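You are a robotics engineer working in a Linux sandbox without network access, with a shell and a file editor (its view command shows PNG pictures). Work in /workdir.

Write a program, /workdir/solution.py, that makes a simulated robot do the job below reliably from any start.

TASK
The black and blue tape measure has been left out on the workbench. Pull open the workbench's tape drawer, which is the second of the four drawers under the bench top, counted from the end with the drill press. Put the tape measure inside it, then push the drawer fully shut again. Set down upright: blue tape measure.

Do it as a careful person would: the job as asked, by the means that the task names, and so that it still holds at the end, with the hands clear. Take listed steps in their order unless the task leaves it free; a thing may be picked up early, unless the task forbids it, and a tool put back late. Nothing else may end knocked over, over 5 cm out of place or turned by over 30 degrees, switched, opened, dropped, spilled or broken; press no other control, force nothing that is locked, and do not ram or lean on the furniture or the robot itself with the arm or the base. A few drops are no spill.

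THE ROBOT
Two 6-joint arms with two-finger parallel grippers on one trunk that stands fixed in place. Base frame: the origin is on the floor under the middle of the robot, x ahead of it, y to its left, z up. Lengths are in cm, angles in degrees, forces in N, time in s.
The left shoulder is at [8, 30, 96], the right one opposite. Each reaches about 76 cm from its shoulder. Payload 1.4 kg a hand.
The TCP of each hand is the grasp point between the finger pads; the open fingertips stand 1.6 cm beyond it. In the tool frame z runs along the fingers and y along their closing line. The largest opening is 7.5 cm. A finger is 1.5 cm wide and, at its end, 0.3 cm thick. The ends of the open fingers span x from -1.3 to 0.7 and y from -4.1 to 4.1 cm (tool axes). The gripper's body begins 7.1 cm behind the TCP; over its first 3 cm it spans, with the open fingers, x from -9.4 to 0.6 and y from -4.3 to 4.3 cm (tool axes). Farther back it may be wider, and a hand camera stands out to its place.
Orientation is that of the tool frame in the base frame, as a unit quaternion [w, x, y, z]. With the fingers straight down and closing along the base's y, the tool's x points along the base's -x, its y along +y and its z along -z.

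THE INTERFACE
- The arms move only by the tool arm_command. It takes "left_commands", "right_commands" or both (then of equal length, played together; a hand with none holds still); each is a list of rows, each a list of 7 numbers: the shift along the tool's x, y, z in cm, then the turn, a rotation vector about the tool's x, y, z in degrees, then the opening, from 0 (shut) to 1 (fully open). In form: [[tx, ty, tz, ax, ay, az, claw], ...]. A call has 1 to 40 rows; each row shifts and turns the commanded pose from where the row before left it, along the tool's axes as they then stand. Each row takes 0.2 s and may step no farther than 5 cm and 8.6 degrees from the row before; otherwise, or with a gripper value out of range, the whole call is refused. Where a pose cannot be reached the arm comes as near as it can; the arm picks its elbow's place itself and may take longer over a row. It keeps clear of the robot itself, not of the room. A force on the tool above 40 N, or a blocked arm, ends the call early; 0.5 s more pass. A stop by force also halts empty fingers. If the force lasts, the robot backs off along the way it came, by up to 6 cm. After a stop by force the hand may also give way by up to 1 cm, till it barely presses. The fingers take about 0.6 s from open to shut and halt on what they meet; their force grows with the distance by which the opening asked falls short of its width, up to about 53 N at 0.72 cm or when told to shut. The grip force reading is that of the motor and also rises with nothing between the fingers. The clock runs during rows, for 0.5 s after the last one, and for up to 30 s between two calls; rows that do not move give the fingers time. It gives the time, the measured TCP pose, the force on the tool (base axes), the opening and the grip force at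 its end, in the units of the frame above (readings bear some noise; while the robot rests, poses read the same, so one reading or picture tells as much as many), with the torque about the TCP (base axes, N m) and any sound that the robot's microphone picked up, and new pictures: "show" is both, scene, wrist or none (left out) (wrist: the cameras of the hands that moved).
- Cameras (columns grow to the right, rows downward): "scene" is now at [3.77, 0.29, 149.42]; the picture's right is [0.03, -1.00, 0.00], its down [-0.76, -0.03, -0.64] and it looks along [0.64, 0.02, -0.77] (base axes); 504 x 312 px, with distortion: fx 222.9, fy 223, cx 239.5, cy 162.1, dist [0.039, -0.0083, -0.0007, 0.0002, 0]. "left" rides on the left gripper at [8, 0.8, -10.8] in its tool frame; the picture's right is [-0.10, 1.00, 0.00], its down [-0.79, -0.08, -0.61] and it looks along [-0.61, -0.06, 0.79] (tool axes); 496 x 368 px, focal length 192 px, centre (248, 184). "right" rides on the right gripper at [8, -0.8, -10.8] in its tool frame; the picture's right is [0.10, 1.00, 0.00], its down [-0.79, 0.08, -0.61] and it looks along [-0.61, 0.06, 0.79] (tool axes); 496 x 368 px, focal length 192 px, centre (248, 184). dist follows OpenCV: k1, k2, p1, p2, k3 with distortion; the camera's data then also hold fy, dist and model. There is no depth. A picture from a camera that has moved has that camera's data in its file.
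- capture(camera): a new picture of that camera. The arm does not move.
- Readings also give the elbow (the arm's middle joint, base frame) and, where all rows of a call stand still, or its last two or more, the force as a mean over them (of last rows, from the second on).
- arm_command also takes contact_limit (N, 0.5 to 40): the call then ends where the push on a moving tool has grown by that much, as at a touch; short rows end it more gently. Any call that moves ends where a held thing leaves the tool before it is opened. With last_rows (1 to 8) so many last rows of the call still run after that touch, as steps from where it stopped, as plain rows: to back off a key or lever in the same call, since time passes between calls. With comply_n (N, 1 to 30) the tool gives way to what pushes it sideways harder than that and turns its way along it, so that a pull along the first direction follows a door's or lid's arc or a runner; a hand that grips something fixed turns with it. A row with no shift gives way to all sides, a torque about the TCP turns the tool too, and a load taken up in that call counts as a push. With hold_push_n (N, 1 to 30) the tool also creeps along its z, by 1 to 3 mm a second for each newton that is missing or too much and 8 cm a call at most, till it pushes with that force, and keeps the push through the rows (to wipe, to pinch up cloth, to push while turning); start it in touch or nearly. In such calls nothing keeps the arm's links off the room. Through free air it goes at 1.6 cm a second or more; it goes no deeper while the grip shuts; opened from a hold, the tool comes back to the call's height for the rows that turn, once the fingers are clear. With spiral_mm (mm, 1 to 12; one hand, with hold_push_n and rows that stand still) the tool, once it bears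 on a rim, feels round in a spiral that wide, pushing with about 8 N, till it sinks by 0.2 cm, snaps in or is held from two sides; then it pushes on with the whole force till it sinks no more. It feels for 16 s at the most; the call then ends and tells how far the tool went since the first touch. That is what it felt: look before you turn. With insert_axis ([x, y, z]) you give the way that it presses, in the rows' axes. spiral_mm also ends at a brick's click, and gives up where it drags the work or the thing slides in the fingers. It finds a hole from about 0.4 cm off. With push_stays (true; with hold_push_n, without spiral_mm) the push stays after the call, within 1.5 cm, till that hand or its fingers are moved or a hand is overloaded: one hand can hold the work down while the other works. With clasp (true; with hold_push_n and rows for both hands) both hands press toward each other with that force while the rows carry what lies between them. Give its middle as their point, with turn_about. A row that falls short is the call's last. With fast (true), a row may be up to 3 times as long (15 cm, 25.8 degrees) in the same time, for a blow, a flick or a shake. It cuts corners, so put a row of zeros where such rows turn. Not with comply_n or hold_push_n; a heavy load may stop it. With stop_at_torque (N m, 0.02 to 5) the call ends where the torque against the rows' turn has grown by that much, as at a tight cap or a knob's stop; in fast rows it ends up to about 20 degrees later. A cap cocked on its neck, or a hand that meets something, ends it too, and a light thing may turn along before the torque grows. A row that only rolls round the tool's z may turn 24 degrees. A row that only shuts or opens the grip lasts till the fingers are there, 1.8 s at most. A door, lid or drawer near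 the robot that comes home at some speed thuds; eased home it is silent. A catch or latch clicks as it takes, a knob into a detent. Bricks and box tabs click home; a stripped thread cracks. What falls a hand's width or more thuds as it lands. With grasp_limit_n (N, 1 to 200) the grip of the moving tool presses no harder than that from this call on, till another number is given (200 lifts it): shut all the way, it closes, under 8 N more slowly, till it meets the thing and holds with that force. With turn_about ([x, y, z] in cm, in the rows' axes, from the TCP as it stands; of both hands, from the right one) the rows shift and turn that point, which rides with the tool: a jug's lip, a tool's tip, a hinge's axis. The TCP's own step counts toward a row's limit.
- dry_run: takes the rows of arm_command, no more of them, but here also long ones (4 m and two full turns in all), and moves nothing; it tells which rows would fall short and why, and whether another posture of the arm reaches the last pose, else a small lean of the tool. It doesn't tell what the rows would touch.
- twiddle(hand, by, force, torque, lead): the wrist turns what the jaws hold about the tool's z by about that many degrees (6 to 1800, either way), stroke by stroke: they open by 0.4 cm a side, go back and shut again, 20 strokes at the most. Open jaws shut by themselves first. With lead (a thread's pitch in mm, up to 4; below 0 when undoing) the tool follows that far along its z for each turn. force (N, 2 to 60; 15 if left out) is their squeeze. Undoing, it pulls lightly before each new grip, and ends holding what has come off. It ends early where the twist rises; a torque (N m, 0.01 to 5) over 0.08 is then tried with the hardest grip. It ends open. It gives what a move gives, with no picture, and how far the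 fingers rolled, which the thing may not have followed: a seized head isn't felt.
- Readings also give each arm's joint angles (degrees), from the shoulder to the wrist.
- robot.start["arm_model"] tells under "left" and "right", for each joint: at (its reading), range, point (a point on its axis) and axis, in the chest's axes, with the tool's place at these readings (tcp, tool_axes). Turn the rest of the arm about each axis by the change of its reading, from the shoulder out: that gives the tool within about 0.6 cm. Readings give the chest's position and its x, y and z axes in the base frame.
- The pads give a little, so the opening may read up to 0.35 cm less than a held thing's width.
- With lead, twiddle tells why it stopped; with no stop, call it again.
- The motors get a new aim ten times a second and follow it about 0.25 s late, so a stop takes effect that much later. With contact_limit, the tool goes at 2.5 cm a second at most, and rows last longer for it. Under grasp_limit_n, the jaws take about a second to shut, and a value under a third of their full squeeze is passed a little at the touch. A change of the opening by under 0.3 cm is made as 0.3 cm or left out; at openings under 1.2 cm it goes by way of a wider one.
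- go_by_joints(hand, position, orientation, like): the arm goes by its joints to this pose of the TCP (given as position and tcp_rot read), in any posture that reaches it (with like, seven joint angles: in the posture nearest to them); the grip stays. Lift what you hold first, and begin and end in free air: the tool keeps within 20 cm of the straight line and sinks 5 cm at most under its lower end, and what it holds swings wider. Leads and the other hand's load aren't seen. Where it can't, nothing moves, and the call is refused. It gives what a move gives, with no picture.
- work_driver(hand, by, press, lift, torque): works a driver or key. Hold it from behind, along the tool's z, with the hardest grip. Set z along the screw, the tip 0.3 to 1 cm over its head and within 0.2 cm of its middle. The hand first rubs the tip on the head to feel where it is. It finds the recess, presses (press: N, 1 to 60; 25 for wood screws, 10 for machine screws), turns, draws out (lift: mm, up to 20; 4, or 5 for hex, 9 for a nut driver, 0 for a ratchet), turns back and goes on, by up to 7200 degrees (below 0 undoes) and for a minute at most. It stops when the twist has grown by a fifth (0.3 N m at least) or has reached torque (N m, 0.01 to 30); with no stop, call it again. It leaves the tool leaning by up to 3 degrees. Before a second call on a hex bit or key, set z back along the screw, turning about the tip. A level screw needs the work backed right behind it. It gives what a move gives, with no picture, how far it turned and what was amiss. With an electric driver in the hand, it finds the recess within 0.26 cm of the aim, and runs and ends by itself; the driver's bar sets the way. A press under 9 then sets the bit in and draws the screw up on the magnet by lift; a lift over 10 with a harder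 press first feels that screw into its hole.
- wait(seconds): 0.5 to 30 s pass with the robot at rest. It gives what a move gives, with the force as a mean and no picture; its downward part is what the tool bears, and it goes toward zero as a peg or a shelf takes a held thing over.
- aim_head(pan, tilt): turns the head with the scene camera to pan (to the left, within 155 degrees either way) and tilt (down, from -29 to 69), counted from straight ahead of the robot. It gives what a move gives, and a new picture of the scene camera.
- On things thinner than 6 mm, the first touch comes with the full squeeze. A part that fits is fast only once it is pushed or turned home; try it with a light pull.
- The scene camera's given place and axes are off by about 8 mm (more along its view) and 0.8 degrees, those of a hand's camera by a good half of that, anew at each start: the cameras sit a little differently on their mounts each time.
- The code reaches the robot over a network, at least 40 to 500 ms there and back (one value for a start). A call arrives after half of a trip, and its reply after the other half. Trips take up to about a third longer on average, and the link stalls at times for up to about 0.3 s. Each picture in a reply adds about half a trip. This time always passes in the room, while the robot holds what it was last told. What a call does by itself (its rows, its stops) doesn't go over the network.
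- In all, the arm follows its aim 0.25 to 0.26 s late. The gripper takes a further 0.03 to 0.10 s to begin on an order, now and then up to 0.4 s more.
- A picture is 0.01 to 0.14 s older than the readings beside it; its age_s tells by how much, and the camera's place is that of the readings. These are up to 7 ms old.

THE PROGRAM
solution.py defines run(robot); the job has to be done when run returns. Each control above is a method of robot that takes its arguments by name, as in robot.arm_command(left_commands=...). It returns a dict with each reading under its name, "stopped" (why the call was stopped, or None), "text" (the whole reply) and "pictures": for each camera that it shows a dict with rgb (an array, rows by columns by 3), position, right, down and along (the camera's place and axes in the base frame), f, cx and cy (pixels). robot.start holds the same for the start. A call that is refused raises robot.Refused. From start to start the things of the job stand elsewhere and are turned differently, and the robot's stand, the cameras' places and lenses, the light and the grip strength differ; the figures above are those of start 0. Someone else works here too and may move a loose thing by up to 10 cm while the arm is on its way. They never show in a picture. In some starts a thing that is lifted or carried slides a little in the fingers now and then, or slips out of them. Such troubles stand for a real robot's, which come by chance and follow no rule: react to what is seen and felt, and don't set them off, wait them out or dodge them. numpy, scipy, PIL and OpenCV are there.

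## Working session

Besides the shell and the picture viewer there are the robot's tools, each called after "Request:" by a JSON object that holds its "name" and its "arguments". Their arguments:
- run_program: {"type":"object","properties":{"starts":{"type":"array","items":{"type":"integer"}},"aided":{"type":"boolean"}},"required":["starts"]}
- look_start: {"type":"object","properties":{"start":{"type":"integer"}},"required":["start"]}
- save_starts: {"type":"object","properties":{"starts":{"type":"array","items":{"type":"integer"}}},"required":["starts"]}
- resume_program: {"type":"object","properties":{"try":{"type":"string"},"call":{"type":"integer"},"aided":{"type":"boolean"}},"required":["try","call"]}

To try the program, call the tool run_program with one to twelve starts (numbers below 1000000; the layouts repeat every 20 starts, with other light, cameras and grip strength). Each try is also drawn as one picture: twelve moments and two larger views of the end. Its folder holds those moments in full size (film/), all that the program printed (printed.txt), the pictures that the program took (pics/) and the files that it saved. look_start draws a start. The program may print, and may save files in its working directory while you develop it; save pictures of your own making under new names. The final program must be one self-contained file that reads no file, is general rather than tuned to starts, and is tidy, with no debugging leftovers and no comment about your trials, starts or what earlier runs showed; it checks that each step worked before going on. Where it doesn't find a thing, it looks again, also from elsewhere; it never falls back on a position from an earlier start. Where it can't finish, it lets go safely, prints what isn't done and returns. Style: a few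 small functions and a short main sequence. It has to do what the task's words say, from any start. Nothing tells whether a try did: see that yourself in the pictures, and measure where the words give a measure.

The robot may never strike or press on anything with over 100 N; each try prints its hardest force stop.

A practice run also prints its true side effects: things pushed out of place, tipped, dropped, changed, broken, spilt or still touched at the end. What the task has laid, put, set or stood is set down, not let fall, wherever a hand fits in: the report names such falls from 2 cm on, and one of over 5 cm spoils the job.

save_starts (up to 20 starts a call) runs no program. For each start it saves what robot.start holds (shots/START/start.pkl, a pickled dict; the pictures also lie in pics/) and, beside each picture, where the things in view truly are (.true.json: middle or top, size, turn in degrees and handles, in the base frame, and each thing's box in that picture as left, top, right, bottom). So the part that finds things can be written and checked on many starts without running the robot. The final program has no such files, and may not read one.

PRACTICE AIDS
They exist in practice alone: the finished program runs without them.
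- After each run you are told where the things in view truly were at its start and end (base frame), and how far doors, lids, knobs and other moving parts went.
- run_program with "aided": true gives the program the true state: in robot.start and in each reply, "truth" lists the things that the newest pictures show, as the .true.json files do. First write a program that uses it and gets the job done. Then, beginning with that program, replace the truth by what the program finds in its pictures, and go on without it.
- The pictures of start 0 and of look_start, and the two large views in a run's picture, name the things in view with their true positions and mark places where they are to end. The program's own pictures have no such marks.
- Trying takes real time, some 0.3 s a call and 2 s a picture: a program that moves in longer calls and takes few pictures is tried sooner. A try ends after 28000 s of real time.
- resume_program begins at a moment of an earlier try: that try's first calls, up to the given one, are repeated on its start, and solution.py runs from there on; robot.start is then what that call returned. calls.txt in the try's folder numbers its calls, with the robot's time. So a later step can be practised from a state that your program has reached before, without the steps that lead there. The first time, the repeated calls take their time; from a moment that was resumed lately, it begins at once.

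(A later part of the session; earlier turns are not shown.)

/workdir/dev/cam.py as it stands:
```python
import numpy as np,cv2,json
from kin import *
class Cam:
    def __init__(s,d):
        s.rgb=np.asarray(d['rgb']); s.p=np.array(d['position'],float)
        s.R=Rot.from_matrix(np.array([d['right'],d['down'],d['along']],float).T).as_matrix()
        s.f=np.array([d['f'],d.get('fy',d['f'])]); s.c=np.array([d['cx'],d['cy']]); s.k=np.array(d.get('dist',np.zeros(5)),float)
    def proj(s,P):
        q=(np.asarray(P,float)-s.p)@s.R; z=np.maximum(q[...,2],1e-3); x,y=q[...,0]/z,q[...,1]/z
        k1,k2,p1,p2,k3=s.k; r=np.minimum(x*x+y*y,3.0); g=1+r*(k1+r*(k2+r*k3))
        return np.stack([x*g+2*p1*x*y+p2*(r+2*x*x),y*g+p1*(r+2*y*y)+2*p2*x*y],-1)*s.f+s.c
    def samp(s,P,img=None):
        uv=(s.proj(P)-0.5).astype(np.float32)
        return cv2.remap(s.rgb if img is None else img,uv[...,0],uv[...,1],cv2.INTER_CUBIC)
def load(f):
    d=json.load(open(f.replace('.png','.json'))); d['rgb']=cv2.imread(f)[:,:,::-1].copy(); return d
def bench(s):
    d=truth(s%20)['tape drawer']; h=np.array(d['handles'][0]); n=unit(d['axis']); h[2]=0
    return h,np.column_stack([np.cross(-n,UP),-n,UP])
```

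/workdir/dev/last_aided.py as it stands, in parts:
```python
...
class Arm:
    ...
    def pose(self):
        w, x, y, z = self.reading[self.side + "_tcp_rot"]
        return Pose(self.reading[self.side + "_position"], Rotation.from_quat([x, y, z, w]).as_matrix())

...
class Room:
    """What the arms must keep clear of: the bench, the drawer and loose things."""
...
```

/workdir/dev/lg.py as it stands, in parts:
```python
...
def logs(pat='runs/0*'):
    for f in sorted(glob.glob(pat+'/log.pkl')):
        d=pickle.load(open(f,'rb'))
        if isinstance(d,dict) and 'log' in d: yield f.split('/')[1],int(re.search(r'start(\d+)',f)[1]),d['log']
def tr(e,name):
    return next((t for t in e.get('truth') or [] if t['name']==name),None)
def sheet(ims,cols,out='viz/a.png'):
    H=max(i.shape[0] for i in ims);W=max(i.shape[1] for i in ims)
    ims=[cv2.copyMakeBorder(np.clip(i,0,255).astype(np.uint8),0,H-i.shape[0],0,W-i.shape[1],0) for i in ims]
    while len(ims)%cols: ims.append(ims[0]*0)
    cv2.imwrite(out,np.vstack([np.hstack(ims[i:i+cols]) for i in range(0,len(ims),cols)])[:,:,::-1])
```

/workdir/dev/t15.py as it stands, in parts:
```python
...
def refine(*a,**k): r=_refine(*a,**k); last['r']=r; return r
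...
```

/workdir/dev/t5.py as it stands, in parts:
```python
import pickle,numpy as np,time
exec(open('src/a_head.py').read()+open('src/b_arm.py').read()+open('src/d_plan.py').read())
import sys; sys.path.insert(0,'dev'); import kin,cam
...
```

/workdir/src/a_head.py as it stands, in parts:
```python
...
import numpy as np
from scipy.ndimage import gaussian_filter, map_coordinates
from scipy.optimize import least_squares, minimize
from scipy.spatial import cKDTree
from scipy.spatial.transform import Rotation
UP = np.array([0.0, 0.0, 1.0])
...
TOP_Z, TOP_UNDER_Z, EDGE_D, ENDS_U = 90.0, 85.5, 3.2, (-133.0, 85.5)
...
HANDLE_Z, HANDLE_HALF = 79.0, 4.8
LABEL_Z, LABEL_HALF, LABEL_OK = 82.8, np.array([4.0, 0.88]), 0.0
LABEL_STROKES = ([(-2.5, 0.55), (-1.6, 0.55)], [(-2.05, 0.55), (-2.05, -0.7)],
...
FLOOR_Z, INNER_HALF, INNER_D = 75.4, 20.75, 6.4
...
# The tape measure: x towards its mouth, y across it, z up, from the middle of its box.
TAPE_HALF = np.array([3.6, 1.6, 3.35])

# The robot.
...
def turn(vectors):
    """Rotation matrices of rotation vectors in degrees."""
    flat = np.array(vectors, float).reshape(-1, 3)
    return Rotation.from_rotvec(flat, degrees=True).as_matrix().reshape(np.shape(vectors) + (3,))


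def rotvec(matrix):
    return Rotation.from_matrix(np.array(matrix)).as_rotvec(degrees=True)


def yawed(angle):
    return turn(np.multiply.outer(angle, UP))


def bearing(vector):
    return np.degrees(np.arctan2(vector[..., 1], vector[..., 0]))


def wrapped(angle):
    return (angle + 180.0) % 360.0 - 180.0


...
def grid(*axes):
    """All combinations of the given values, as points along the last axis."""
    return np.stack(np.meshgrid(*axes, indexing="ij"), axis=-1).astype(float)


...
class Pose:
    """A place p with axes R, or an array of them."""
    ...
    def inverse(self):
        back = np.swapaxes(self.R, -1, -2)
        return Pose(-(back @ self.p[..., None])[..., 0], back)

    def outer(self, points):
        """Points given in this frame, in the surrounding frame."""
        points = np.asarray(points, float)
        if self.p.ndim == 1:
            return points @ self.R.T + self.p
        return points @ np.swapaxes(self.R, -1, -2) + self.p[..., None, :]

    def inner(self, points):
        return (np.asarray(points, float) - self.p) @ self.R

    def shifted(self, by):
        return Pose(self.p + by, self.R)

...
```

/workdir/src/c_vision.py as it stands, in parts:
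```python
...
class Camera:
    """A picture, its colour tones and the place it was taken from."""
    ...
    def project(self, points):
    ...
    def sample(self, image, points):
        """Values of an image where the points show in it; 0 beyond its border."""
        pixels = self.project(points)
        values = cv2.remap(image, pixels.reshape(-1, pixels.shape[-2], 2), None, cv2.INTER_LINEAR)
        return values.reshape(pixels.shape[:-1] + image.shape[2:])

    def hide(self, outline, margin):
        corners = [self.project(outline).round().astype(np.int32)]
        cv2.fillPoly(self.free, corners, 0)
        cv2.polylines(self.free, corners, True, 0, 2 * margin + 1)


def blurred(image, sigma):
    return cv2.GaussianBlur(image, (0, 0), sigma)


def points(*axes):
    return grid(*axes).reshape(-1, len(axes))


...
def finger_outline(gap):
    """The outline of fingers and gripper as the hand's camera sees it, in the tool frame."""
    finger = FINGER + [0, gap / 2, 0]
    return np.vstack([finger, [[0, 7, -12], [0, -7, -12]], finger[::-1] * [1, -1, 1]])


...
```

```bash
cd /workdir && cat src/e_job.py dev/aided.py dev/env.py dev/lg.py dev/t11.py
```

```text
# ---------------------------------------------------------------- the drawer

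def take_handle(arm, room, hold):
    """Close the hand on the drawer's handle, which is expected at `hold`."""
    arm.gap = HANDLE_GAP
    arm.travel(hold.backed(12.0 if room.pulled < 5 else BACK_OFF), room)
    for distance in (5.0, -0.2):
        hold = Pose(see_handle(arm, hold.p, room), hold.R)
        arm.go(hold.backed(distance), pace=1.5, within=0.4)
    arm.grip(0.0)
    if not 0.6 < arm.opening < 1.6:
        raise Trouble("the hand missed the handle")


def leave_handle(arm, room):
    arm.grip(HANDLE_GAP)
    arm.go(arm.pose.backed(BACK_OFF), pace=2.0)


def slide(arm, direction, distance, home=False):
    """Move the held drawer by that far, or on until it is home; gives how far it went."""
    start, along = arm.pose.p, direction @ arm.pose.R
    sent = moved = drag = 0.0
    while home or moved < distance - 0.8:
        near = home and distance - moved < 2.0
        step = 0.6 if near else min(distance - moved - 1.2 * home, 7.0)
        rows = int(step / (1.2 if step > 3 else 0.4)) + 1
        free = arm.send([[*(along * step / rows), 0, 0, 0]] * rows + [np.zeros(6)] * 3)
        sent, gain = sent + step, dot(arm.pose.p - start, direction) - moved
        moved, push = moved + gain, -dot(arm.force, direction)
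        if not free:
            return moved
        drag = drag if near else push
        if arm.opening < 0.5 or sent - moved > 9.0 or (near and gain < 0.2 and push > drag + 4.0):
            break
    arm.send([[*(along * -0.2 * (sent - moved)), 0, 0, 0]] * 3)
    return dot(arm.pose.p - start, direction)


def open_drawer(arms, room):
    arm, hold, pull = plan_handle(arms, room)
    take_handle(arm, room, hold)
    room.pulled = slide(arm, -room.bench.R[:, 1], pull)
    hold = Pose(arm.pose.p, hold.R)
    leave_handle(arm, room)
    arm.travel(arm.rest, room)
    return arm, hold


def shut_drawer(arm, room, hold):
    take_handle(arm, room, hold)
    room.pulled -= slide(arm, room.bench.R[:, 1], room.pulled, home=True)
    leave_handle(arm, room)
    see_handle(arm, room.bench.outer([0, 0, HANDLE_Z]), room)
    arm.travel(arm.rest, room)


# ---------------------------------------------------------------- the tape measure

def take_tape(arms, room, tape):
    plan = plan_move(arms, room, tape)
    arm = plan.arm
    print("plan", arm.side, rotvec(plan.pick.R), room.bench.inner(plan.goal.p))
    arm.gap = TAPE_GAP
    arm.travel(way_in(arm, tape @ plan.pick)[0], room)
    tape = see_tape(arm, room, tape)
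    arm.go(way_in(arm, tape @ plan.pick)[1], pace=2.0, within=0.5)
    tape = see_tape(arm, room, tape)
    arm.go(tape @ plan.pick, pace=1.0, within=0.5)
    tape = see_tape(arm, room, tape)
    arm.grip(0.0)
    return plan, tape


def set_down(arm, tool):
    arm.go(tool.shifted(7.0 * UP), pace=2.5)
    arm.go(tool.shifted(1.8 * UP), pace=1.5)
    see_held(arm)
    top, sent, stalls = arm.pose.p[2], 0.0, 0
    while stalls < 2 and sent < 7.0:
        before = arm.pose.p[2]
        arm.nudge(-0.8 * UP, pace=0.4)
        sent += 0.8
        stalls = stalls + 1 if before - arm.pose.p[2] < 0.25 else 0
    arm.nudge(0.6 * (sent - (top - arm.pose.p[2])) * UP)


def stow_tape(robot, arms, room):
    tape = survey(robot, room)
    plan, tape = take_tape(arms, room, tape)
    arm = plan.arm
    way = carry_way(arm, room, plan.grip, arm.pose @ plan.grip.inverse(), plan.goal)
    arm.go(way[0].shifted(0.8 * UP), pace=1.0, within=1.0)
    see_held(arm)
    arm.follow(way[1:], pace=2.0)
    set_down(arm, plan.goal @ plan.grip)
    arm.grip(TAPE_GAP - 0.6)
    see_tape(arm, room, plan.goal)
    arm.go(arm.eased(arm.pose.shifted(8.0 * UP), 5.0), pace=1.5)
    see_tape(arm, room, plan.goal)
    arm.go(arm.eased(arm.pose.shifted(12.0 * UP), 20.0))
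    arm.travel(arm.rest, room)
    survey(robot, room)


# ---------------------------------------------------------------- the job

def run(robot):
    arms = [Arm(robot, side) for side in ("left", "right")]
    for arm in arms:
        arm.follow([arm.eased(arm.pose.shifted(13.0 * UP), 20.0), arm.rest])
    room = Room(find_bench(robot))
    arm, hold = open_drawer(arms, room)
    stow_tape(robot, arms, room)
    shut_drawer(arm, room, hold)

# ---- development wrapper: true state in place of the pictures
import pickle
LOG=[]; TRUE={}; RNG=np.random.default_rng()
def note(tag,reply,cam,arm=None,**k):
    for t in reply.get('truth',[]): TRUE[t['name'] if t['name']!='pine block' else 'pine%.0f'%t['centre'][0]]=t
    LOG.append(dict(tag=tag,pic=reply['pictures'][cam],cam=cam,truth=reply.get('truth'),tool=None if arm is None else (arm.pose.p.copy(),arm.pose.R.copy()),gap=None if arm is None else arm.opening,**k))
def true_tape():
    t=TRUE['tape measure']; print('T',*t['centre'],t['yaw'],t['tilt'],end=' | '); return Pose(t['centre'],yawed(t['yaw']))
def find_bench(robot):
    for t in robot.start['truth']: TRUE[t['name']]=t
    for pan in (-50,0,50): note('sweep',robot.aim_head(pan=pan,tilt=48),'scene')
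    d=TRUE['tape drawer']; h=np.array(d['handles'][0]); h[2]=0
    note('aim',robot.aim_head(pan=float(bearing(h)),tilt=52),'scene')
    return Pose(h+[*RNG.normal(0,0.6,2),0],yawed(bearing(np.array(d['axis']))+90+RNG.normal(0,0.6)))
def see_handle(arm,p,room):
    note('handle',arm.robot.capture(camera=arm.side),arm.side,arm); return np.array(TRUE['tape drawer']['handles'][0])
def see_tape(arm,room,tape):
    note('tape',arm.robot.capture(camera=arm.side),arm.side,arm); return true_tape()
def see_held(arm):
    note('held',arm.robot.capture(camera=arm.side),arm.side,arm); true_tape(); print('tool',arm.pose.p.round(1))
def survey(robot,room):
    note('survey',robot.capture(camera='scene'),'scene',pulled=room.pulled); pts=[]
    for n,t in TRUE.items():
        if n.startswith('pine') or n in('duct tape','insulating tape','sanding block'):
            g=grid(np.linspace(-.5,.5,12)*t['size'][0],np.linspace(-.5,.5,12)*t['size'][1],[t['size'][2]/2]).reshape(-1,3)
            pts.append(room.bench.inner(Pose(t['centre'],yawed(t['yaw'])).outer(g)))
    for u,d,r in ((-12,17.4,6.5),(2,15.4,3.5)):
        g=grid(np.arange(-r,r+.1,.7),np.arange(-r,r+.1,.7)).reshape(-1,2); g=g[np.hypot(*g.T)<r]+[u,d-room.pulled]; pts.append(np.column_stack([g,np.full(len(g),80.4)]))
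    pts=np.vstack(pts); room.clutter={k:v for k,v in dict(a=pts[pts[:,2]>88],b=pts[pts[:,2]<88]).items() if len(v)}
    return true_tape()
_run=run
def run(robot):
    np.set_printoptions(suppress=True,precision=2)
    try: _run(robot)
    finally: pickle.dump(dict(log=LOG,start={k:v for k,v in robot.start.items() if k!='pictures'}),open('log.pkl','wb'))
import sys,time; sys.path.insert(0,'dev')
from lg import *
import cam as dcam
exec(''.join(open('src/'+f).read() for f in __import__('os').environ.get('SRC','a_head.py b_arm.py c_vision.py').split()))
def startof(s): return pickle.load(open(f'shots/{s}/start.pkl','rb'))
def toolof(S,side):
    w,x,y,z=S[side+'_tcp_rot']; return Pose(S[side+'_position'],Rotation.from_quat([x,y,z,w]).as_matrix())
import pickle,glob,sys,numpy as np,cv2,re
np.set_printoptions(suppress=True,precision=2,linewidth=170)
def logs(pat='runs/0*'):
    for f in sorted(glob.glob(pat+'/log.pkl')):
        d=pickle.load(open(f,'rb'))
        if isinstance(d,dict) and 'log' in d: yield f.split('/')[1],int(re.search(r'start(\d+)',f)[1]),d['log']
def tr(e,name):
    return next((t for t in e.get('truth') or [] if t['name']==name),None)
def sheet(ims,cols,out='viz/a.png'):
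    H=max(i.shape[0] for i in ims);W=max(i.shape[1] for i in ims)
    ims=[cv2.copyMakeBorder(np.clip(i,0,255).astype(np.uint8),0,H-i.shape[0],0,W-i.shape[1],0) for i in ims]
    while len(ims)%cols: ims.append(ims[0]*0)
    cv2.imwrite(out,np.vstack([np.hstack(ims[i:i+cols]) for i in range(0,len(ims),cols)])[:,:,::-1])
exec(open('dev/env.py').read())
offs=pickle.load(open('dev/offs.pkl','rb'))
def model(q):
    cx,R,mouth,mz,hb,rd,hd,ba,bl,bw,bh,dz,ch,hc=q
    def arc(r,a0,a1,n,z=3.35-R): a=np.radians(np.linspace(a0,a1,n)); return np.column_stack([cx+r*np.cos(a),z+r*np.sin(a)])
    def prism(o,*ys): return np.array([(x,y,z) for x,z in o for y in ys])
    rect=lambda a,b:[(cx+i*a,3.35-R+j*b) for i in(-1,1) for j in(-1,1)]
    case=np.vstack([arc(R,0,180,13),[(cx-R,-3.35+ch),(cx-R+ch,-3.35),(mouth,-3.35),(mouth,mz)]])
    Y=np.array([0,1.,0]); b=np.array([np.cos(np.radians(ba)),0,np.sin(np.radians(ba))]); disc=arc(rd,0,340,18,3.35-R+dz)
    return [(prism(case,-hb,hb),0*Y,0,(1,0)),(prism(disc,-hb,-hd),-Y,hb,(1,1)),(prism(disc,hb,hd),Y,hb,(1,1)),
      (prism(np.vstack([arc(R,ba-bl,ba+bl,2),arc(R+bh,ba-bl*.7,ba+bl*.7,2)]),-bw,bw),b,R-.6,(1,1)),
      (prism(rect(1.9,1.15),-hd),-Y,hd,(1,0)),(prism(rect(.9,2.5),hd,hc),Y,hd,(.3,0))]
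def maps(c):
    r,g,b=np.moveaxis(blurred(c.rgb,0.7),-1,0); V=(r+g+b)/3; w=(r-b)/(r+b+12)
    blue=np.tanh((0.04-w)/.05); solid=np.minimum(np.tanh((0.30-w-0.06*np.log((V+5)/80))/.08),np.maximum(np.tanh((140-V)/25),blue))
    return np.stack([solid,.5*blue],-1)*c.free[...,None]
SZ=144
def crop(c,p):
    c.z=SZ*np.dot(p-c.pose.p,c.pose.R[:,2])/c.focal[0]/15; c.lo=c.project(p[None])[0]-SZ/2/c.z
    c.A=np.column_stack([np.eye(2)*c.z,-c.lo*c.z]); c.m=cv2.warpAffine(maps(c),c.A,(SZ,SZ))
def draw(c,M,T):
    eye=(T.inverse()@c.pose).p; px=[((c.project(T.outer(v))-c.lo)*c.z*16).astype(np.int32) for v,*_ in M]
    for i in range(len(eye)):
        im=np.zeros((SZ,SZ,2),np.float32); front=[eye[i]@n>o for _,n,o,_ in M]
        for k in [k for k in range(len(M)-1,-1,-1) if not front[k]]+[k for k in range(len(M)) if front[k]]:
            cv2.fillConvexPoly(im,cv2.convexHull(px[k][i]),M[k][3],cv2.LINE_4,4)
        yield im
def score(c,M,T): return np.array([np.vdot(im,c.m) for im in draw(c,M,T)])/(SZ/15)**2/30
F=np.array([(-7.3,0,-6),(-3.6,0.05,-2.24),(-0.55,0,1.28),(0.13,0.5,1.57),(0.94,0.46,-1.57),(0.47,2.07,-4.23),(0.2,2.8,-5.9)])
def prep(e,s):
    c=Camera(e['pic']); tool=Pose(*e['tool']); c.tool=tool; c.pose=c.pose.shifted(tool.R@offs[s,e['cam']]); t=tr(e,'tape measure'); c.t=Pose(t['centre'],yawed(t['yaw'])); c.tag=e['tag']
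    f=F+[0,e['gap']/2,0]; poly=np.vstack([f,[(0,7,-12),(0,-7,-12)],(f*[1,-1,1])[::-1]]); px=c.project(tool.outer(poly)).round().astype(np.int32)
    cv2.fillPoly(c.free,[px],0); cv2.polylines(c.free,[px],True,0,5); crop(c,c.t.p); return c
if __name__=='__main__':
    C=[prep(e,17) for e in next(logs('runs/012*'))[2]]
    for n,s,L in list(logs('runs/009*'))+list(logs('runs/010_start1[1-5]')):
        T=[e for e in L if e['tag']=='tape']; C+=[prep(T[1+s%2],s)]
    for e in next(logs('runs/011*'))[2][:2]: c=prep(e,19); c.t=Pose(c.t.p,c.t.R@turn([-90,0,0])); C.append(c)
    q=np.array([-.28,3.32,3.45,-2.4,1.3,2.7,1.55,55,16,.65,.25,0,.3,1.7])
    for it in range(6):
        M=model(q)
        for c in C:
            if it==0: c.p=np.zeros(6)
            c.s,c.p=climb(lambda p:score(c,M,c.t@Pose(p[:,:3],turn(p[:,3:])))-.0004*(p[:,3:5]**2).sum(1),c.p,np.array([.6]*3+[2,2,3])/(1+it),18 if it==0 else 9); c.T=c.t@Pose(c.p[:3],turn(c.p[3:]))
        sp=np.array([0,0,.1,.2,.04,.05,.03,3,2,.06,.05,.05,.1,.05])
        s_,q=climb(lambda Q:np.array([np.mean([score(c,M_,c.T[None])[0] for c in C]) for M_ in map(model,Q)]),q,sp,7); print(s_,q)
    ims=[]; M=model(q)
    for c in C:
        print(c.p,'%.2f'%c.s)
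        im=cv2.resize(cv2.warpAffine(255*(c.rgb/255)**.7*(.6+.4*c.free[...,None]),c.A,(SZ,SZ)),None,fx=2,fy=2); d=cv2.resize(next(draw(c,M,c.T[None])).sum(-1),None,fx=2,fy=2,interpolation=0)
        im[(d!=np.roll(d,1,0))|(d!=np.roll(d,1,1))]=0,255,0; ims.append(im[::-1,::-1][20:-20,20:-20])
    sheet(ims,6)
```

```bash
cd /workdir && cat > src/c_tape.py <<'EOF'

# ---------------------------------------------------------------- finding the tape measure

def tape_parts():
    """The tape measure's convex parts: corners, the plane each stands out of, and (solid, blue) shares."""
    def arc(radius, first, last, count):
        return radius * yawed(np.linspace(first, last, count))[:, :2, 0] + TAPE_AXLE

    def prism(outline, *sides):
        return np.array([(x, y, z) for x, z in outline for y in sides])

    case = np.vstack([arc(3.32, 0, 180, 13), [(-3.6, -2.75), (-3.0, -3.35), (3.2, -3.35), (3.2, -2.0)]])
    disc, button = arc(2.62, 0, 340, 18), np.vstack([arc(3.32, 39, 69, 2), arc(3.62, 43, 65, 2)])
    label, clip = (points([-x, x], [-z, z]) + TAPE_AXLE for x, z in ((1.9, 1.15), (0.9, 2.5)))
    return [(prism(case, -1.35, 1.35), (0, 0, 0), 0.0, (1, 0)),
            (prism(disc, -1.35, -1.62), (0, -1, 0), 1.35, (1, 1)),
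            (prism(disc, 1.35, 1.62), (0, 1, 0), 1.35, (1, 1)),
            (prism(button, -0.65, 0.65), (0.59, 0, 0.81), 2.7, (1, 1)),
            (prism(label, -1.62), (0, -1, 0), 1.62, (1, 0)),
            (prism(clip, 1.62, 1.75), (0, 1, 0), 1.62, (0.3, 0))]


def tape_colours(camera):
    """Per pixel, from -1 to 1: whether it is black or blue rather than wood, and whether it is blue."""
    light = camera.light
    blue = np.tanh((9 - 0.17 * light - camera.red) / (3 + 0.05 * light))
    solid = np.min([np.tanh((20 + 0.4 * light - camera.red) / (6 + 0.1 * light)),
                    np.tanh((8 + 0.1 * light - camera.green) / 4),
                    np.maximum(np.tanh((135 - light) / 25), blue)], axis=0)
    return np.stack([solid, np.minimum(blue, solid)], axis=-1) * camera.free[..., None]


class TapeView:
    """The part of a picture round a place, for comparing drawings of the tape measure with it."""

    def __init__(self, camera, place, width=16.0, pixels=128):
        self.camera, self.parts, self.size, self.area = camera, tape_parts(), (pixels, pixels), (pixels / width) ** 2
        self.zoom = pixels / width * max(camera.pose.inner(place)[2], 5.0) / camera.focal[0]
        self.corner = camera.project(place) - pixels / 2 / self.zoom
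        warp = np.column_stack([np.eye(2), -self.corner]) * self.zoom
        self.colours = cv2.warpAffine(tape_colours(camera), warp, self.size)
        self.weights = self.colours * np.float32([1.0, 0.6])

    def drawings(self, tapes):
        outlines = [np.int32((self.camera.project(tapes.outer(part[0])) - self.corner) * self.zoom * 16)
                    for part in self.parts]
        for i, eye in enumerate((tapes.inverse() @ self.camera.pose).p):
            drawing = np.zeros_like(self.colours)
            depth = [k if eye @ normal > offset else -k for k, (_, normal, offset, _) in enumerate(self.parts)]
            for k in np.argsort(depth):
                cv2.fillConvexPoly(drawing, cv2.convexHull(outlines[k][i]), self.parts[k][3], cv2.LINE_4, 4)
            yield drawing

    def match(self, tapes):
        return np.array([np.vdot(drawing, self.weights) for drawing in self.drawings(tapes)]) / self.area / 30

    def evidence(self, tape):
        """How solid the drawing's area shows, how blue its blue parts, and how solid its surroundings."""
        body, blue = np.moveaxis(np.float32(next(self.drawings(tape[None])) > 0.9), -1, 0)
        filled = np.float32(blurred(body, 2.0) > 0.1)
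        ring = np.float32(blurred(filled, 4.0) > 0.05) - filled
        solid, colour = np.moveaxis(self.colours, -1, 0)
        return [np.vdot(mask, image) / (np.vdot(mask, image != 0) + self.area)
                for mask, image in ((body, solid), (blue, colour), (ring, solid))]


def resting(place, ground):
    """The ways in which the tape measure can rest there, each at several headings."""
    axes = yawed(np.arange(0, 360, 20.0)) @ turn(TAPE_RESTS)[:, None]
    return Pose(place + (ground - place[2] + height(axes))[..., None] * UP, axes)


def height(axes):
    """How high the middle of a tape measure with these axes is above what it rests on."""
    return np.abs(axes[..., 2, :]) @ TAPE_HALF
EOF
python - <<'EOF'
import re
s=open('src/a_head.py').read()
s=s.replace("TAPE_HALF = np.array([3.6, 1.6, 3.35])\n","TAPE_HALF, TAPE_AXLE = np.array([3.6, 1.6, 3.35]), (-0.28, 0.0)\nTAPE_RESTS = [(0, 0, 0), (90, 0, 0), (-90, 0, 0), (0, -90, 0), (0, 90, 0)]     # turns from upright\n")
s=s.replace("from scipy.ndimage import gaussian_filter, map_coordinates\nfrom scipy.optimize import least_squares, minimize\n","")
s=s.replace("np.array([4.0, 0.88]), 0.0","np.array([4.0, 0.88]), 0.62")
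open('src/a_head.py','w').write(s)
s=open('dev/env.py').read().replace("c_vision.py'","c_vision.py c_tape.py'"); open('dev/env.py','w').write(s)
EOF
cat > dev/t16.py <<'EOF'
exec(open('dev/env.py').read())
ims=[]
for n,s,L in list(logs('runs/009*'))+list(logs('runs/010*')):
    S=[e for e in L if e['tag']=='survey']
    if s in (0,4,13,19,9,7):
        for e in (S[0],S[-1]):
            c=Camera(e['pic']); col=tape_colours(c); rgb=e['pic']['rgb']
            ims.append(np.hstack([rgb[20:,60:-60],np.dstack([col[...,0]*127+128,col[...,0]*127+128-np.maximum(col[...,1]+1,0)*60,col[...,1]*127+128])[20:,60:-60]]))
sheet(ims[:8],2)
EOF
python dev/t16.py
```

```text
(no output)
```

View /workdir/viz/a.png

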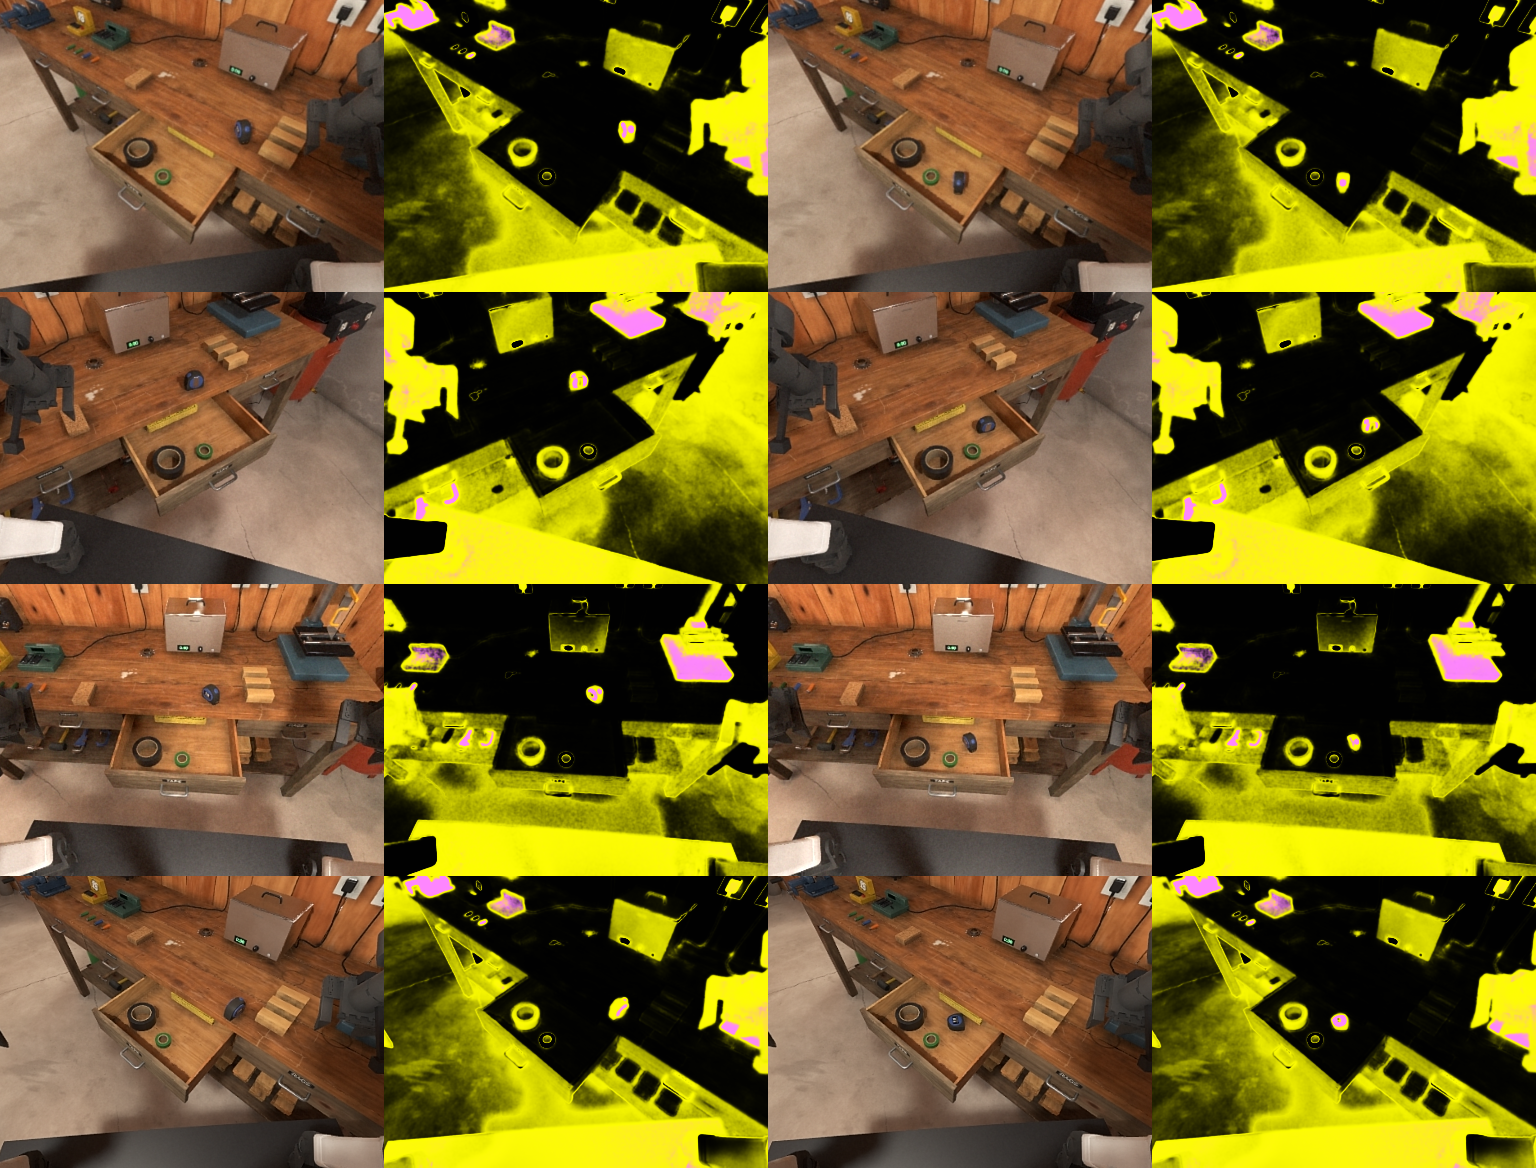

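```bash
cd /workdir && cat >> src/c_tape.py <<'EOF'


def tape_blobs(camera, room):
    """Places on the bench top and in the open drawer that show a black and blue blob, with their ground."""
    colours, blobs = tape_colours(camera), []
    for ground, u, d in ((TOP_Z, (-48, 50), (EDGE_D - 1, 36)),
                         (FLOOR_Z, (-INNER_HALF, INNER_HALF), (INNER_D - room.pulled, INNER_D + 3))):
        places = room.bench.outer(grid(np.arange(u[0] - 8, u[1] + 8, 0.5), np.arange(d[0] - 8, d[1] + 8, 0.5), [ground + 2.5]))
        solid, blue = np.moveaxis(np.maximum(camera.sample(colours, places[:, :, 0]), 0), -1, 0)
        tint = np.minimum(blurred(blue, 4.0), 0.15) / 0.15
        blob = (blurred(solid, 4.0) - blurred(solid, 10.0)) * tint
        peaks = (blob == cv2.dilate(blob, np.ones((15, 15))))[16:-16, 16:-16] & (blob[16:-16, 16:-16] > 0.05)
        blobs += [(blob[i, j], places[i, j, 0], ground) for i, j in np.argwhere(peaks) + 16]
    return [blob[1:] for blob in sorted(blobs, key=lambda blob: -blob[0])[:3]]


def fit_tape(camera, place, ground, loose):
    """The likeliest resting pose near the place, or None; it may be off level and ground if `loose`."""
    view = TapeView(camera, place, 18.0, 96)
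    poses = resting(place, ground)
    poses = Pose(poses.p.reshape(-1, 3), poses.R.reshape(-1, 3, 3))
    ray = (place - camera.pose.p) / (place - camera.pose.p)[2]
    poses = poses.shifted(np.outer(poses.p[:, 2] - place[2], ray * [1, 1, 0]))
    for reach in (1.2, 0.6, 0.3):
        tried = poses[:, None].shifted(points([-reach, 0, reach], [-reach, 0, reach], [0]))
        values = np.array([view.match(tried[i]) for i in range(len(tried.p))])
        keep = np.argsort(-values.max(axis=1))[:len(values) // 2]
        poses = tried[keep, values.argmax(axis=1)[keep]]
    spread = np.array([0.4, 0.4, 0.8 * loose, 2 * loose, 2 * loose, 8])
    fits = [refine(view.match, poses[i], spread, 8, TAPE_DOUBT) for i in range(6)]
    return fits
EOF
sed -i 's/^TAPE_RESTS = /TAPE_DOUBT = np.array([np.inf, np.inf, 12.0, 45.0, 45.0, np.inf])\nTAPE_RESTS = /' src/a_head.py
cat > dev/t16.py <<'EOF'
exec(open('dev/env.py').read())
def truebench(L):
    for e in L:
        d=tr(e,'tape drawer')
        if d and 'handles' in d: h=np.array(d['handles'][0]); h[2]=0; return Pose(h,yawed(bearing(np.array(d['axis']))+90))
def desc(T): 
    k=np.argmax(np.abs(T.R[2])); return '%s%s'%('+' if T.R[2,k]>0 else '-','xyz'[k])
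if __name__=='__main__':
  for n,s,L in list(logs('runs/009*'))+list(logs('runs/010*')):
    S=[e for e in L if e['tag']=='survey']; room=Room(truebench(L))
    for e in (S[0],S[-1]):
        c=Camera(e['pic']); room.pulled=e['pulled']; t=tr(e,'tape measure'); t0=time.time()
        B=tape_blobs(c,room); p,g=B[0]
        F=sorted(fit_tape(c,p,g,0),key=lambda f:-f[0]); v,T=F[0]
        print(s,len(B),g,T.p-t['centre'],desc(T),'%.0f'%wrapped(bearing(T.R[:,0])-t['yaw']),'%.2f'%v,np.array(TapeView(c,T.p).evidence(T)),[(desc(U),'%.0f'%wrapped(bearing(U.R[:,0])-t['yaw']),'%.2f'%(w-v)) for w,U in F[1:] if desc(U)!=desc(T)][:1],'%.1fs'%(time.time()-t0))
EOF
python dev/t16.py
```

```text
0 1 90.0 [-2.88  0.5   0.05] +z 2 1.07 [ 0.73  0.41 -0.9 ] [('+x', '0', '-0.06')] 0.3s
0 1 75.4 [-2.59  0.44  0.05] +z 3 0.68 [ 0.68 -0.09 -0.72] [('-x', '164', '-0.06')] 0.3s
13 1 90.0 [ 2.44 -0.49  0.3 ] -x 172 1.46 [ 0.82  0.41 -0.85] [('+z', '-3', '-0.11')] 0.3s
13 1 75.4 [ 2.14 -0.51  0.3 ] -x 173 1.11 [ 0.73  0.06 -0.79] [('+z', '-4', '-0.05')] 0.3s
2 1 90.0 [ 0.39 -1.2   0.3 ] -x 178 1.36 [ 0.85  0.11 -0.75] [('+x', '-179', '-0.04')] 0.2sTraceback (most recent call last):
  File "/workdir/dev/t16.py", line 13, in <module>
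    B=tape_blobs(c,room); p,g=B[0]
                              ~^^^
IndexError: list index out of range
```

```bash
cd /workdir && python - <<'EOF'
s=open('src/c_tape.py').read()
s=s.replace("""        solid, blue = np.moveaxis(np.maximum(camera.sample(colours, places[:, :, 0]), 0), -1, 0)
        tint = np.minimum(blurred(blue, 4.0), 0.15) / 0.15
""","""        solid, blue = np.moveaxis(camera.sample(colours + 1, places[:, :, 0]) / 2, -1, 0)
        tint = np.clip(blurred(blue, 4.0) / 0.2, 0.3, 1)
""")
open('src/c_tape.py','w').write(s)
EOF
cat > dev/t17.py <<'EOF'
exec(open('dev/t16.py').read().split("if __name__")[0])
ims=[]
for n,s,L in list(logs('runs/009*'))+list(logs('runs/010*')):
    S=[e for e in L if e['tag']=='survey']; room=Room(truebench(L))
    for e in (S[0],S[-1]):
        c=Camera(e['pic']); room.pulled=e['pulled']; t=tr(e,'tape measure'); t0=time.time(); out=[]
        for p,g in tape_blobs(c,room):
            F=sorted(fit_tape(c,p,g,0),key=lambda f:-f[0]); v,T=F[0]; V=TapeView(c,T.p); ok=np.linalg.norm(T.p-t['centre'])<4
            out.append('%s %s %.2f %s'%('OK' if ok else '--',desc(T),v,np.array(V.evidence(T))))
            if ok and e is S[-1]:
                im=cv2.warpAffine(e['pic']['rgb'],np.column_stack([np.eye(2),-V.corner])*V.zoom,V.size); ims+=[255*(im/255)**.7,np.dstack([V.colours[...,0]*127+128,next(V.drawings(T[None])).sum(-1)*100,V.colours[...,1]*127+128])]
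        print(s,*out)
sheet(ims,12)
EOF
python dev/t17.py
```

```text
0 OK +z 1.07 [ 0.73  0.41 -0.9 ] -- -x 0.40 [ 0.45 -0.83 -0.31] -- +x 0.61 [ 0.66 -0.89 -0.43]
0 OK +z 0.68 [ 0.68 -0.09 -0.72] -- -x 0.40 [ 0.42 -0.86 -0.29] -- -x 1.39 [ 0.87 -0.85  0.77]
13 OK -x 1.46 [ 0.82  0.41 -0.85] -- -x 0.54 [ 0.53 -0.81 -0.24] -- -x 0.60 [ 0.66 -0.85 -0.5 ]
13 OK -x 1.11 [ 0.73  0.05 -0.79] -- +x 0.53 [ 0.6  -0.82 -0.21] -- -x 1.12 [ 0.77 -0.87  0.59]
2 OK -x 1.35 [ 0.84  0.11 -0.75] -- -x 1.96 [ 0.98 -0.58  0.9 ] -- -x 0.83 [ 0.74 -0.83 -0.27]
2 OK -x 0.86 [ 0.78 -0.63 -0.7 ] -- -x 0.71 [ 0.62 -0.87  0.06] -- -x 0.65 [ 0.65 -0.83  0.03]
3 OK +z 0.96 [ 0.73  0.27 -0.85] -- -x 1.80 [ 0.96 -0.71  0.83] -- -x 0.57 [ 0.56 -0.85 -0.11]
3 OK -x 0.70 [ 0.67 -0.52 -0.78] -- -x 1.84 [ 0.96 -0.59  0.84] -- -x 0.58 [ 0.55 -0.86 -0.1 ]
4 OK +z 1.10 [ 0.67  0.4  -0.92] -- -x 2.21 [0.96 0.84 0.84] -- -x 0.34 [ 0.4  -0.73 -0.33]
4 OK +z 0.72 [ 0.6   0.01 -0.85] -- -x 2.24 [0.96 0.86 0.81] -- -x 0.26 [ 0.33 -0.77 -0.34]
5 OK -x 1.13 [ 0.72  0.03 -0.89] -- -x 0.40 [ 0.45 -0.83 -0.27] -- -x 0.70 [ 0.66 -0.8  -0.45]
5 OK -x 0.66 [ 0.75 -0.77 -0.69] -- -x 0.40 [ 0.44 -0.84 -0.29] -- -x 1.43 [ 0.91 -0.92  0.78]
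11 OK +z 1.14 [ 0.84  0.13 -0.88] -- -x 0.49 [ 0.5  -0.84 -0.16] -- -x 0.50 [ 0.54 -0.74 -0.16]
11 OK +z 0.79 [ 0.84 -0.47 -0.77] -- -x 0.51 [ 0.53 -0.84 -0.17] -- -x 0.50 [ 0.55 -0.73 -0.12]
12 OK +z 0.83 [ 0.73  0.11 -0.74] -- -x 0.44 [ 0.45 -0.85 -0.26] -- -x 0.44 [ 0.49 -0.73 -0.22]
12 OK +z 0.63 [ 0.66 -0.1  -0.73] -- -x 2.09 [ 0.97 -0.04  0.66] -- -x 0.43 [ 0.45 -0.85 -0.27]
14 OK +x 1.00 [ 0.9  -0.21 -0.75] -- -x 2.03 [ 0.95 -0.08  0.69] -- -x 0.54 [ 0.53 -0.85 -0.14]
14 -- -x 2.10 [0.95 0.21 0.61] OK -x 0.82 [ 0.83 -0.7  -0.71] -- -x 0.54 [ 0.51 -0.87 -0.18]
15 OK -x 1.05 [ 0.81 -0.11 -0.82] -- -x 0.61 [ 0.55 -0.88 -0.08] -- -x 0.58 [ 0.58 -0.82 -0.09]
15 -- -x 1.97 [ 0.94 -0.07  0.65] OK -x 0.81 [ 0.82 -0.64 -0.66] -- -x 0.61 [ 0.55 -0.88 -0.05]
16 OK -x 1.36 [ 0.81  0.31 -0.84] -- -x 2.14 [0.96 0.16 0.74] -- -x 1.98 [ 0.97 -0.31  0.84]
16 -- -x 2.17 [0.97 0.21 0.78] OK -x 0.83 [ 0.83 -0.66 -0.64] -- -x 2.00 [ 0.97 -0.4   0.89]
17 OK +z 1.54 [ 0.86  0.87 -0.79] -- -x 1.90 [ 0.97 -0.31  0.9 ] -- -x 0.79 [ 0.73 -0.81 -0.23]
17 OK +z 1.12 [ 0.9   0.21 -0.47] -- -x 1.95 [ 0.97 -0.27  0.93] -- -x 0.70 [ 0.63 -0.87 -0.06]
18 OK -x 0.96 [ 0.84 -0.62 -0.74] -- -x 2.15 [0.96 0.43 0.81] -- -x 1.82 [ 0.97 -0.62  0.89]
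18 OK -x 0.82 [ 0.79 -0.72 -0.59] -- -x 2.24 [0.96 0.62 0.83] -- -x 1.73 [ 0.97 -0.82  0.94]
19 OK +z 1.01 [ 0.82 -0.1  -0.85] -- -x 0.55 [ 0.54 -0.84 -0.11] -- -x 0.54 [ 0.57 -0.75 -0.04]
19 OK -y 1.27 [ 0.74  0.77 -0.84] -- -x 0.53 [ 0.52 -0.85 -0.1 ] -- -x 0.53 [ 0.57 -0.73 -0.07]
6 OK +z 1.05 [ 0.84 -0.05 -0.85] -- -x 0.47 [ 0.46 -0.88 -0.26] -- +x 0.82 [ 0.76 -0.89 -0.39]
6 OK +z 0.94 [ 0.79 -0.11 -0.79] -- -x 0.47 [ 0.47 -0.86 -0.24] -- +x -0.65 [-0.58 -0.77 -0.89]
7 OK +x 1.04 [ 0.91 -0.08 -0.68] -- -x 2.09 [0.95 0.1  0.77] -- -x 1.96 [ 0.97 -0.17  0.76]
7 OK -x 1.02 [ 0.85 -0.16 -0.63] -- -x 1.96 [ 0.96 -0.14  0.74] -- -x 0.77 [ 0.73 -0.86  0.08]
8 OK +z 0.82 [ 0.73  0.15 -0.73] -- -x 2.02 [ 0.98 -0.37  0.82] -- -x 0.64 [ 0.62 -0.85 -0.05]
8 OK -x 0.71 [ 0.68 -0.65 -0.77] -- -x 2.04 [ 0.98 -0.28  0.84] -- -x 0.63 [ 0.62 -0.84 -0.05]
9 OK -x 1.18 [ 0.84  0.1  -0.8 ] -- +x 0.79 [ 0.75 -0.89 -0.36] -- -x 0.64 [ 0.57 -0.84  0.03]
9 OK +x 0.98 [ 0.85 -0.32 -0.61] -- -x 0.65 [ 0.65 -0.85 -0.05] -- -x 0.62 [ 0.59 -0.86  0.03]
```

View /workdir/viz/a.png

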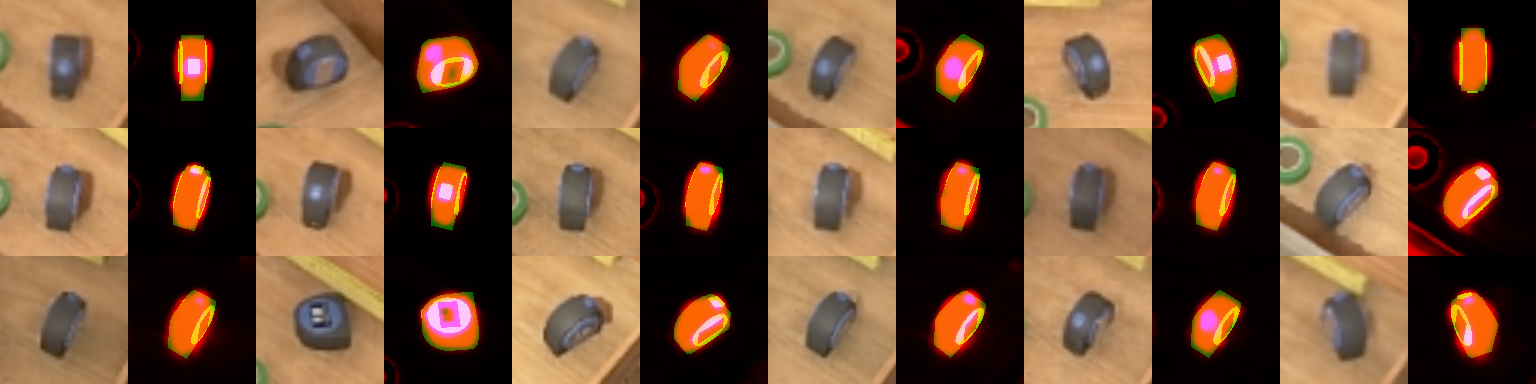

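```bash
cd /workdir && python - <<'EOF'
s=open('src/c_tape.py').read()
a=s.index('    def evidence'); b=s.index('def resting')
s=s[:a]+'''    def evidence(self, tape):
        """How clearly the drawing's area shows solid, its blue parts blue and its surroundings wooden."""
        body, blue = np.moveaxis(np.float32(next(self.drawings(tape[None])) > 0.9), -1, 0)
        filled = np.float32(blurred(body, 2.0) > 0.1)
        ring = np.float32(blurred(filled, 4.0) > 0.05) - filled
        solid, colour = np.moveaxis(self.colours, -1, 0)
        return sum(np.vdot(mask, image) / (np.vdot(mask, image != 0) + self.area)
                   for mask, image in ((body, solid), (blue, colour / 2), (ring, -solid)))


'''+s[b:]
a=s.index('def resting'); b=s.index('def height')
s=s[:a]+s[b:]
a=s.index('def fit_tape')
s=s[:a]+'''def fit_tape(camera, place, ground, near):
    """The likeliest resting pose that shows at the place, and the evidence for it.

    Only a `near` camera tells the distance, and an upright tape measure from one on its end.
    """
    view = TapeView(camera, place, 18.0, 96)
    axes = (yawed(np.arange(0, 360, 20.0)) @ turn(TAPE_RESTS[:5 if near else 3])[:, None]).reshape(-1, 3, 3)
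    ray = (place - camera.pose.p) / (place - camera.pose.p)[2]
    poses = Pose(place + np.outer(ground + height(axes) - place[2], ray), axes)
    moves = np.vstack([points([-1, 0, 1], [-1, 0, 1], [0]), np.outer([-1.5, 1.5] * near, ray)])

    def score(tapes):
        return view.match(tapes) - ((tapes.p[:, 2] - height(tapes.R) - ground) / 15) ** 2

    for reach in (1.2, 0.7, 0.4):
        tried = poses[:, None].shifted(reach * moves)
        values = np.array([score(tried[i]) for i in range(len(tried.p))])
        keep = np.argsort(-values.max(axis=1))[:len(values) // 2]
        poses = tried[keep, values.argmax(axis=1)[keep]]
    spread = [0.4, 0.4, 0.6 * near, 2.5 * near, 2.5 * near, 7]
    fits = [refine(score, poses[i], spread, 12, [np.inf] * 3 + [45, 45, np.inf]) for i in range(6)]
    tape = max(fits, key=lambda fit: fit[0] + 0.04 * fit[1].R[2, 2])[1]
    return view.evidence(tape), tape


def find_tape(camera, room, near):
    """The tape measure's pose on the bench top or in the open drawer, or None."""
    fits = [fit_tape(camera, place, ground, near) for place, ground in tape_blobs(camera, room)]
    evidence, tape = max(fits, key=lambda fit: fit[0], default=(0, None))
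    return tape if evidence > TAPE_OK else None
'''
open('src/c_tape.py','w').write(s)
s=open('src/a_head.py').read()
s=s.replace("TAPE_DOUBT = np.array([np.inf, np.inf, 12.0, 45.0, 45.0, np.inf])\n","TAPE_OK = 0.85\n")
open('src/a_head.py','w').write(s)
EOF
cat > dev/t18.py <<'EOF'
exec(open('dev/t16.py').read().split("if __name__")[0])
offs=pickle.load(open('dev/offs.pkl','rb'))
def handcam(e,s):
    c=Camera(e['pic']); tool=Pose(*e['tool']); c.tool=tool; c.pose=c.pose.shifted(tool.R@offs[s,e['cam']]); c.hide(tool.outer(finger_outline(e['gap'])),2); return c
def show(c,e,T,n=128):
    V=TapeView(c,T.p,16,n); im=cv2.warpAffine(255*(e['pic']['rgb']/255)**.7*(.6+.4*c.free[...,None]),np.column_stack([np.eye(2),-V.corner])*V.zoom,V.size)
    d=next(V.drawings(T[None])).sum(-1); im[(d!=np.roll(d,1,0))|(d!=np.roll(d,1,1))]=0,255,0; return im[::-1,::-1]
if __name__=='__main__':
  ims=[]
  for n,s,L in list(logs('runs/009*'))+list(logs('runs/010*')):
    room=Room(truebench(L)); room.pulled=[e for e in L if e['tag']=='survey'][0]['pulled']; S=[e for e in L if e['tag']=='tape']
    for e in (S[0],S[-1]):
        c=handcam(e,s); t=tr(e,'tape measure'); t0=time.time()
        F=sorted([fit_tape(c,p,g,True) for p,g in tape_blobs(c,room)],key=lambda f:-f[0]); v,T=F[0]
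        print(s,'%.2f'%v,T.p-t['centre'],desc(T),rotvec(T.R@yawed(-t['yaw'])).round(),['%.2f'%w for w,_ in F[1:]],'%.1fs'%(time.time()-t0)); ims.append(show(c,e,T,160))
  sheet(ims,9)
EOF
python dev/t18.py
```

```text
0 1.89 [-0.04  0.27  0.71] +z [ 2. -4. -1.] ['0.81', '0.79'] 1.0s
0 2.03 [-0.37  0.57  0.79] +z [-0. -5. -4.] ['0.86', '0.77'] 1.0s
13 1.86 [-1.87  1.35 -0.55] -x [  74. -106.  125.] ['1.18', '0.83'] 0.9s
13 1.66 [ 2.57 -5.52 -2.33] -y [107.  55. 118.] ['1.23', '0.46'] 1.0s
2 1.74 [ 0.61 -0.27  1.35] +z [-1. -0.  3.] ['0.75', '0.74'] 1.0s
2 1.98 [0.31 0.88 0.99] +z [-0. -4.  1.] ['0.81', '0.48'] 1.0s
3 2.02 [-1.5  -0.01  0.02] +z [ 1. -1. -0.] ['0.70', '0.42'] 1.0s
3 2.11 [-0.33 -0.5   0.37] +z [-4. -2. -0.] ['1.68', '0.71'] 1.0s
4 1.83 [-0.22  0.73  1.93] +z [ 1. -4.  6.] ['1.80', '0.55'] 1.0s
4 2.02 [-1.13  0.06  1.72] +z [-1.  1.  2.] ['0.63', '0.43'] 1.0s
5 0.83 [14.39 19.9   0.06] +z [-0. -0. 33.] ['0.76', '0.74'] 1.0s
5 2.08 [-0.27 -0.4   0.71] +z [-1. -1.  3.] ['0.81', '0.69'] 1.0s
11 1.95 [-0.55  1.11  1.  ] +z [-0. -1. -2.] ['1.09', '0.79'] 1.0s
11 2.01 [-1.23  0.42  1.7 ] +z [-0.  9. -2.] ['0.73', '0.64'] 0.9s
12 1.86 [-0.39  0.3   0.77] +z [ 0.  1. 11.] ['0.27'] 0.6s
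12 1.89 [-0.5  -0.15  0.69] -x [123. -34. 122.] ['0.66', '0.51'] 0.9s
14 2.01 [-1.25 -0.37  0.64] +z [-0.  2.  2.] ['0.54', '0.48'] 0.9s
14 1.98 [-1.17 -0.54  1.17] +z [-2. -1.  0.] ['1.42', '0.90'] 0.9s
15 1.98 [-0.72  1.58  2.09] -x [62. 57.  1.] ['1.06', '0.72'] 0.9s
15 1.68 [-0.92 -4.67 14.61] +y [ 77. -47. -25.] ['1.52', '0.00'] 0.9s
16 1.19 [-1.22 -0.88  1.56] +z [ 1.  1. 12.] ['0.78', '0.32'] 0.9s
16 1.89 [-1.04 -0.12  1.27] +z [-2. -0.  2.] ['0.82', '0.81'] 0.9s
17 1.59 [-0.72 -0.6   0.14] +z [2. 2. 9.] ['1.37', '0.91'] 0.9s
17 1.37 [ 0.68 -1.84  1.83] +z [2. 2. 1.] ['0.75', '0.54'] 0.9s
18 1.91 [-0.06  0.63  1.78] +z [ 1. -2. -2.] ['1.13', '0.79'] 0.9s
18 1.96 [-0.18  0.81  1.41] +z [ 0. -3. -2.] ['1.90', '1.84'] 0.9s
19 1.97 [-0.29  0.52  1.14] +z [-1. -2. -1.] ['0.93', '0.80'] 0.9s
19 2.14 [ 1.24 -0.25  0.19] -y [-89.  -2.  -3.] ['1.46', '1.36'] 0.9s
6 1.98 [0.83 1.52 2.25] +z [ 5. -2.  1.] ['1.13', '0.76'] 0.9s
6 2.04 [0.47 2.56 1.65] +z [-0. -7.  1.] ['1.60', '0.00'] 0.9s
7 1.61 [1.14 0.63 2.  ] +z [-1.  1. -8.] ['0.75', '0.72'] 0.9s
7 1.96 [-0.16  2.02  1.57] +z [ 4. -3. -3.] ['0.82', '0.00'] 0.9s
8 2.06 [-0.39  0.36  0.84] +z [-2. -3.  5.] ['1.05', '0.75'] 0.9s
8 2.07 [-0.58  0.57  1.18] +z [-4. -3.  1.] ['0.00', '0.00'] 0.9s
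9 1.89 [-0.25  1.61  1.32] +z [ 3. -2. -2.] ['1.20', '1.03'] 0.9s
9 1.66 [-0.89  1.55  1.15] +z [ 4. -0. -7.] ['1.13', '0.68'] 0.9s
```

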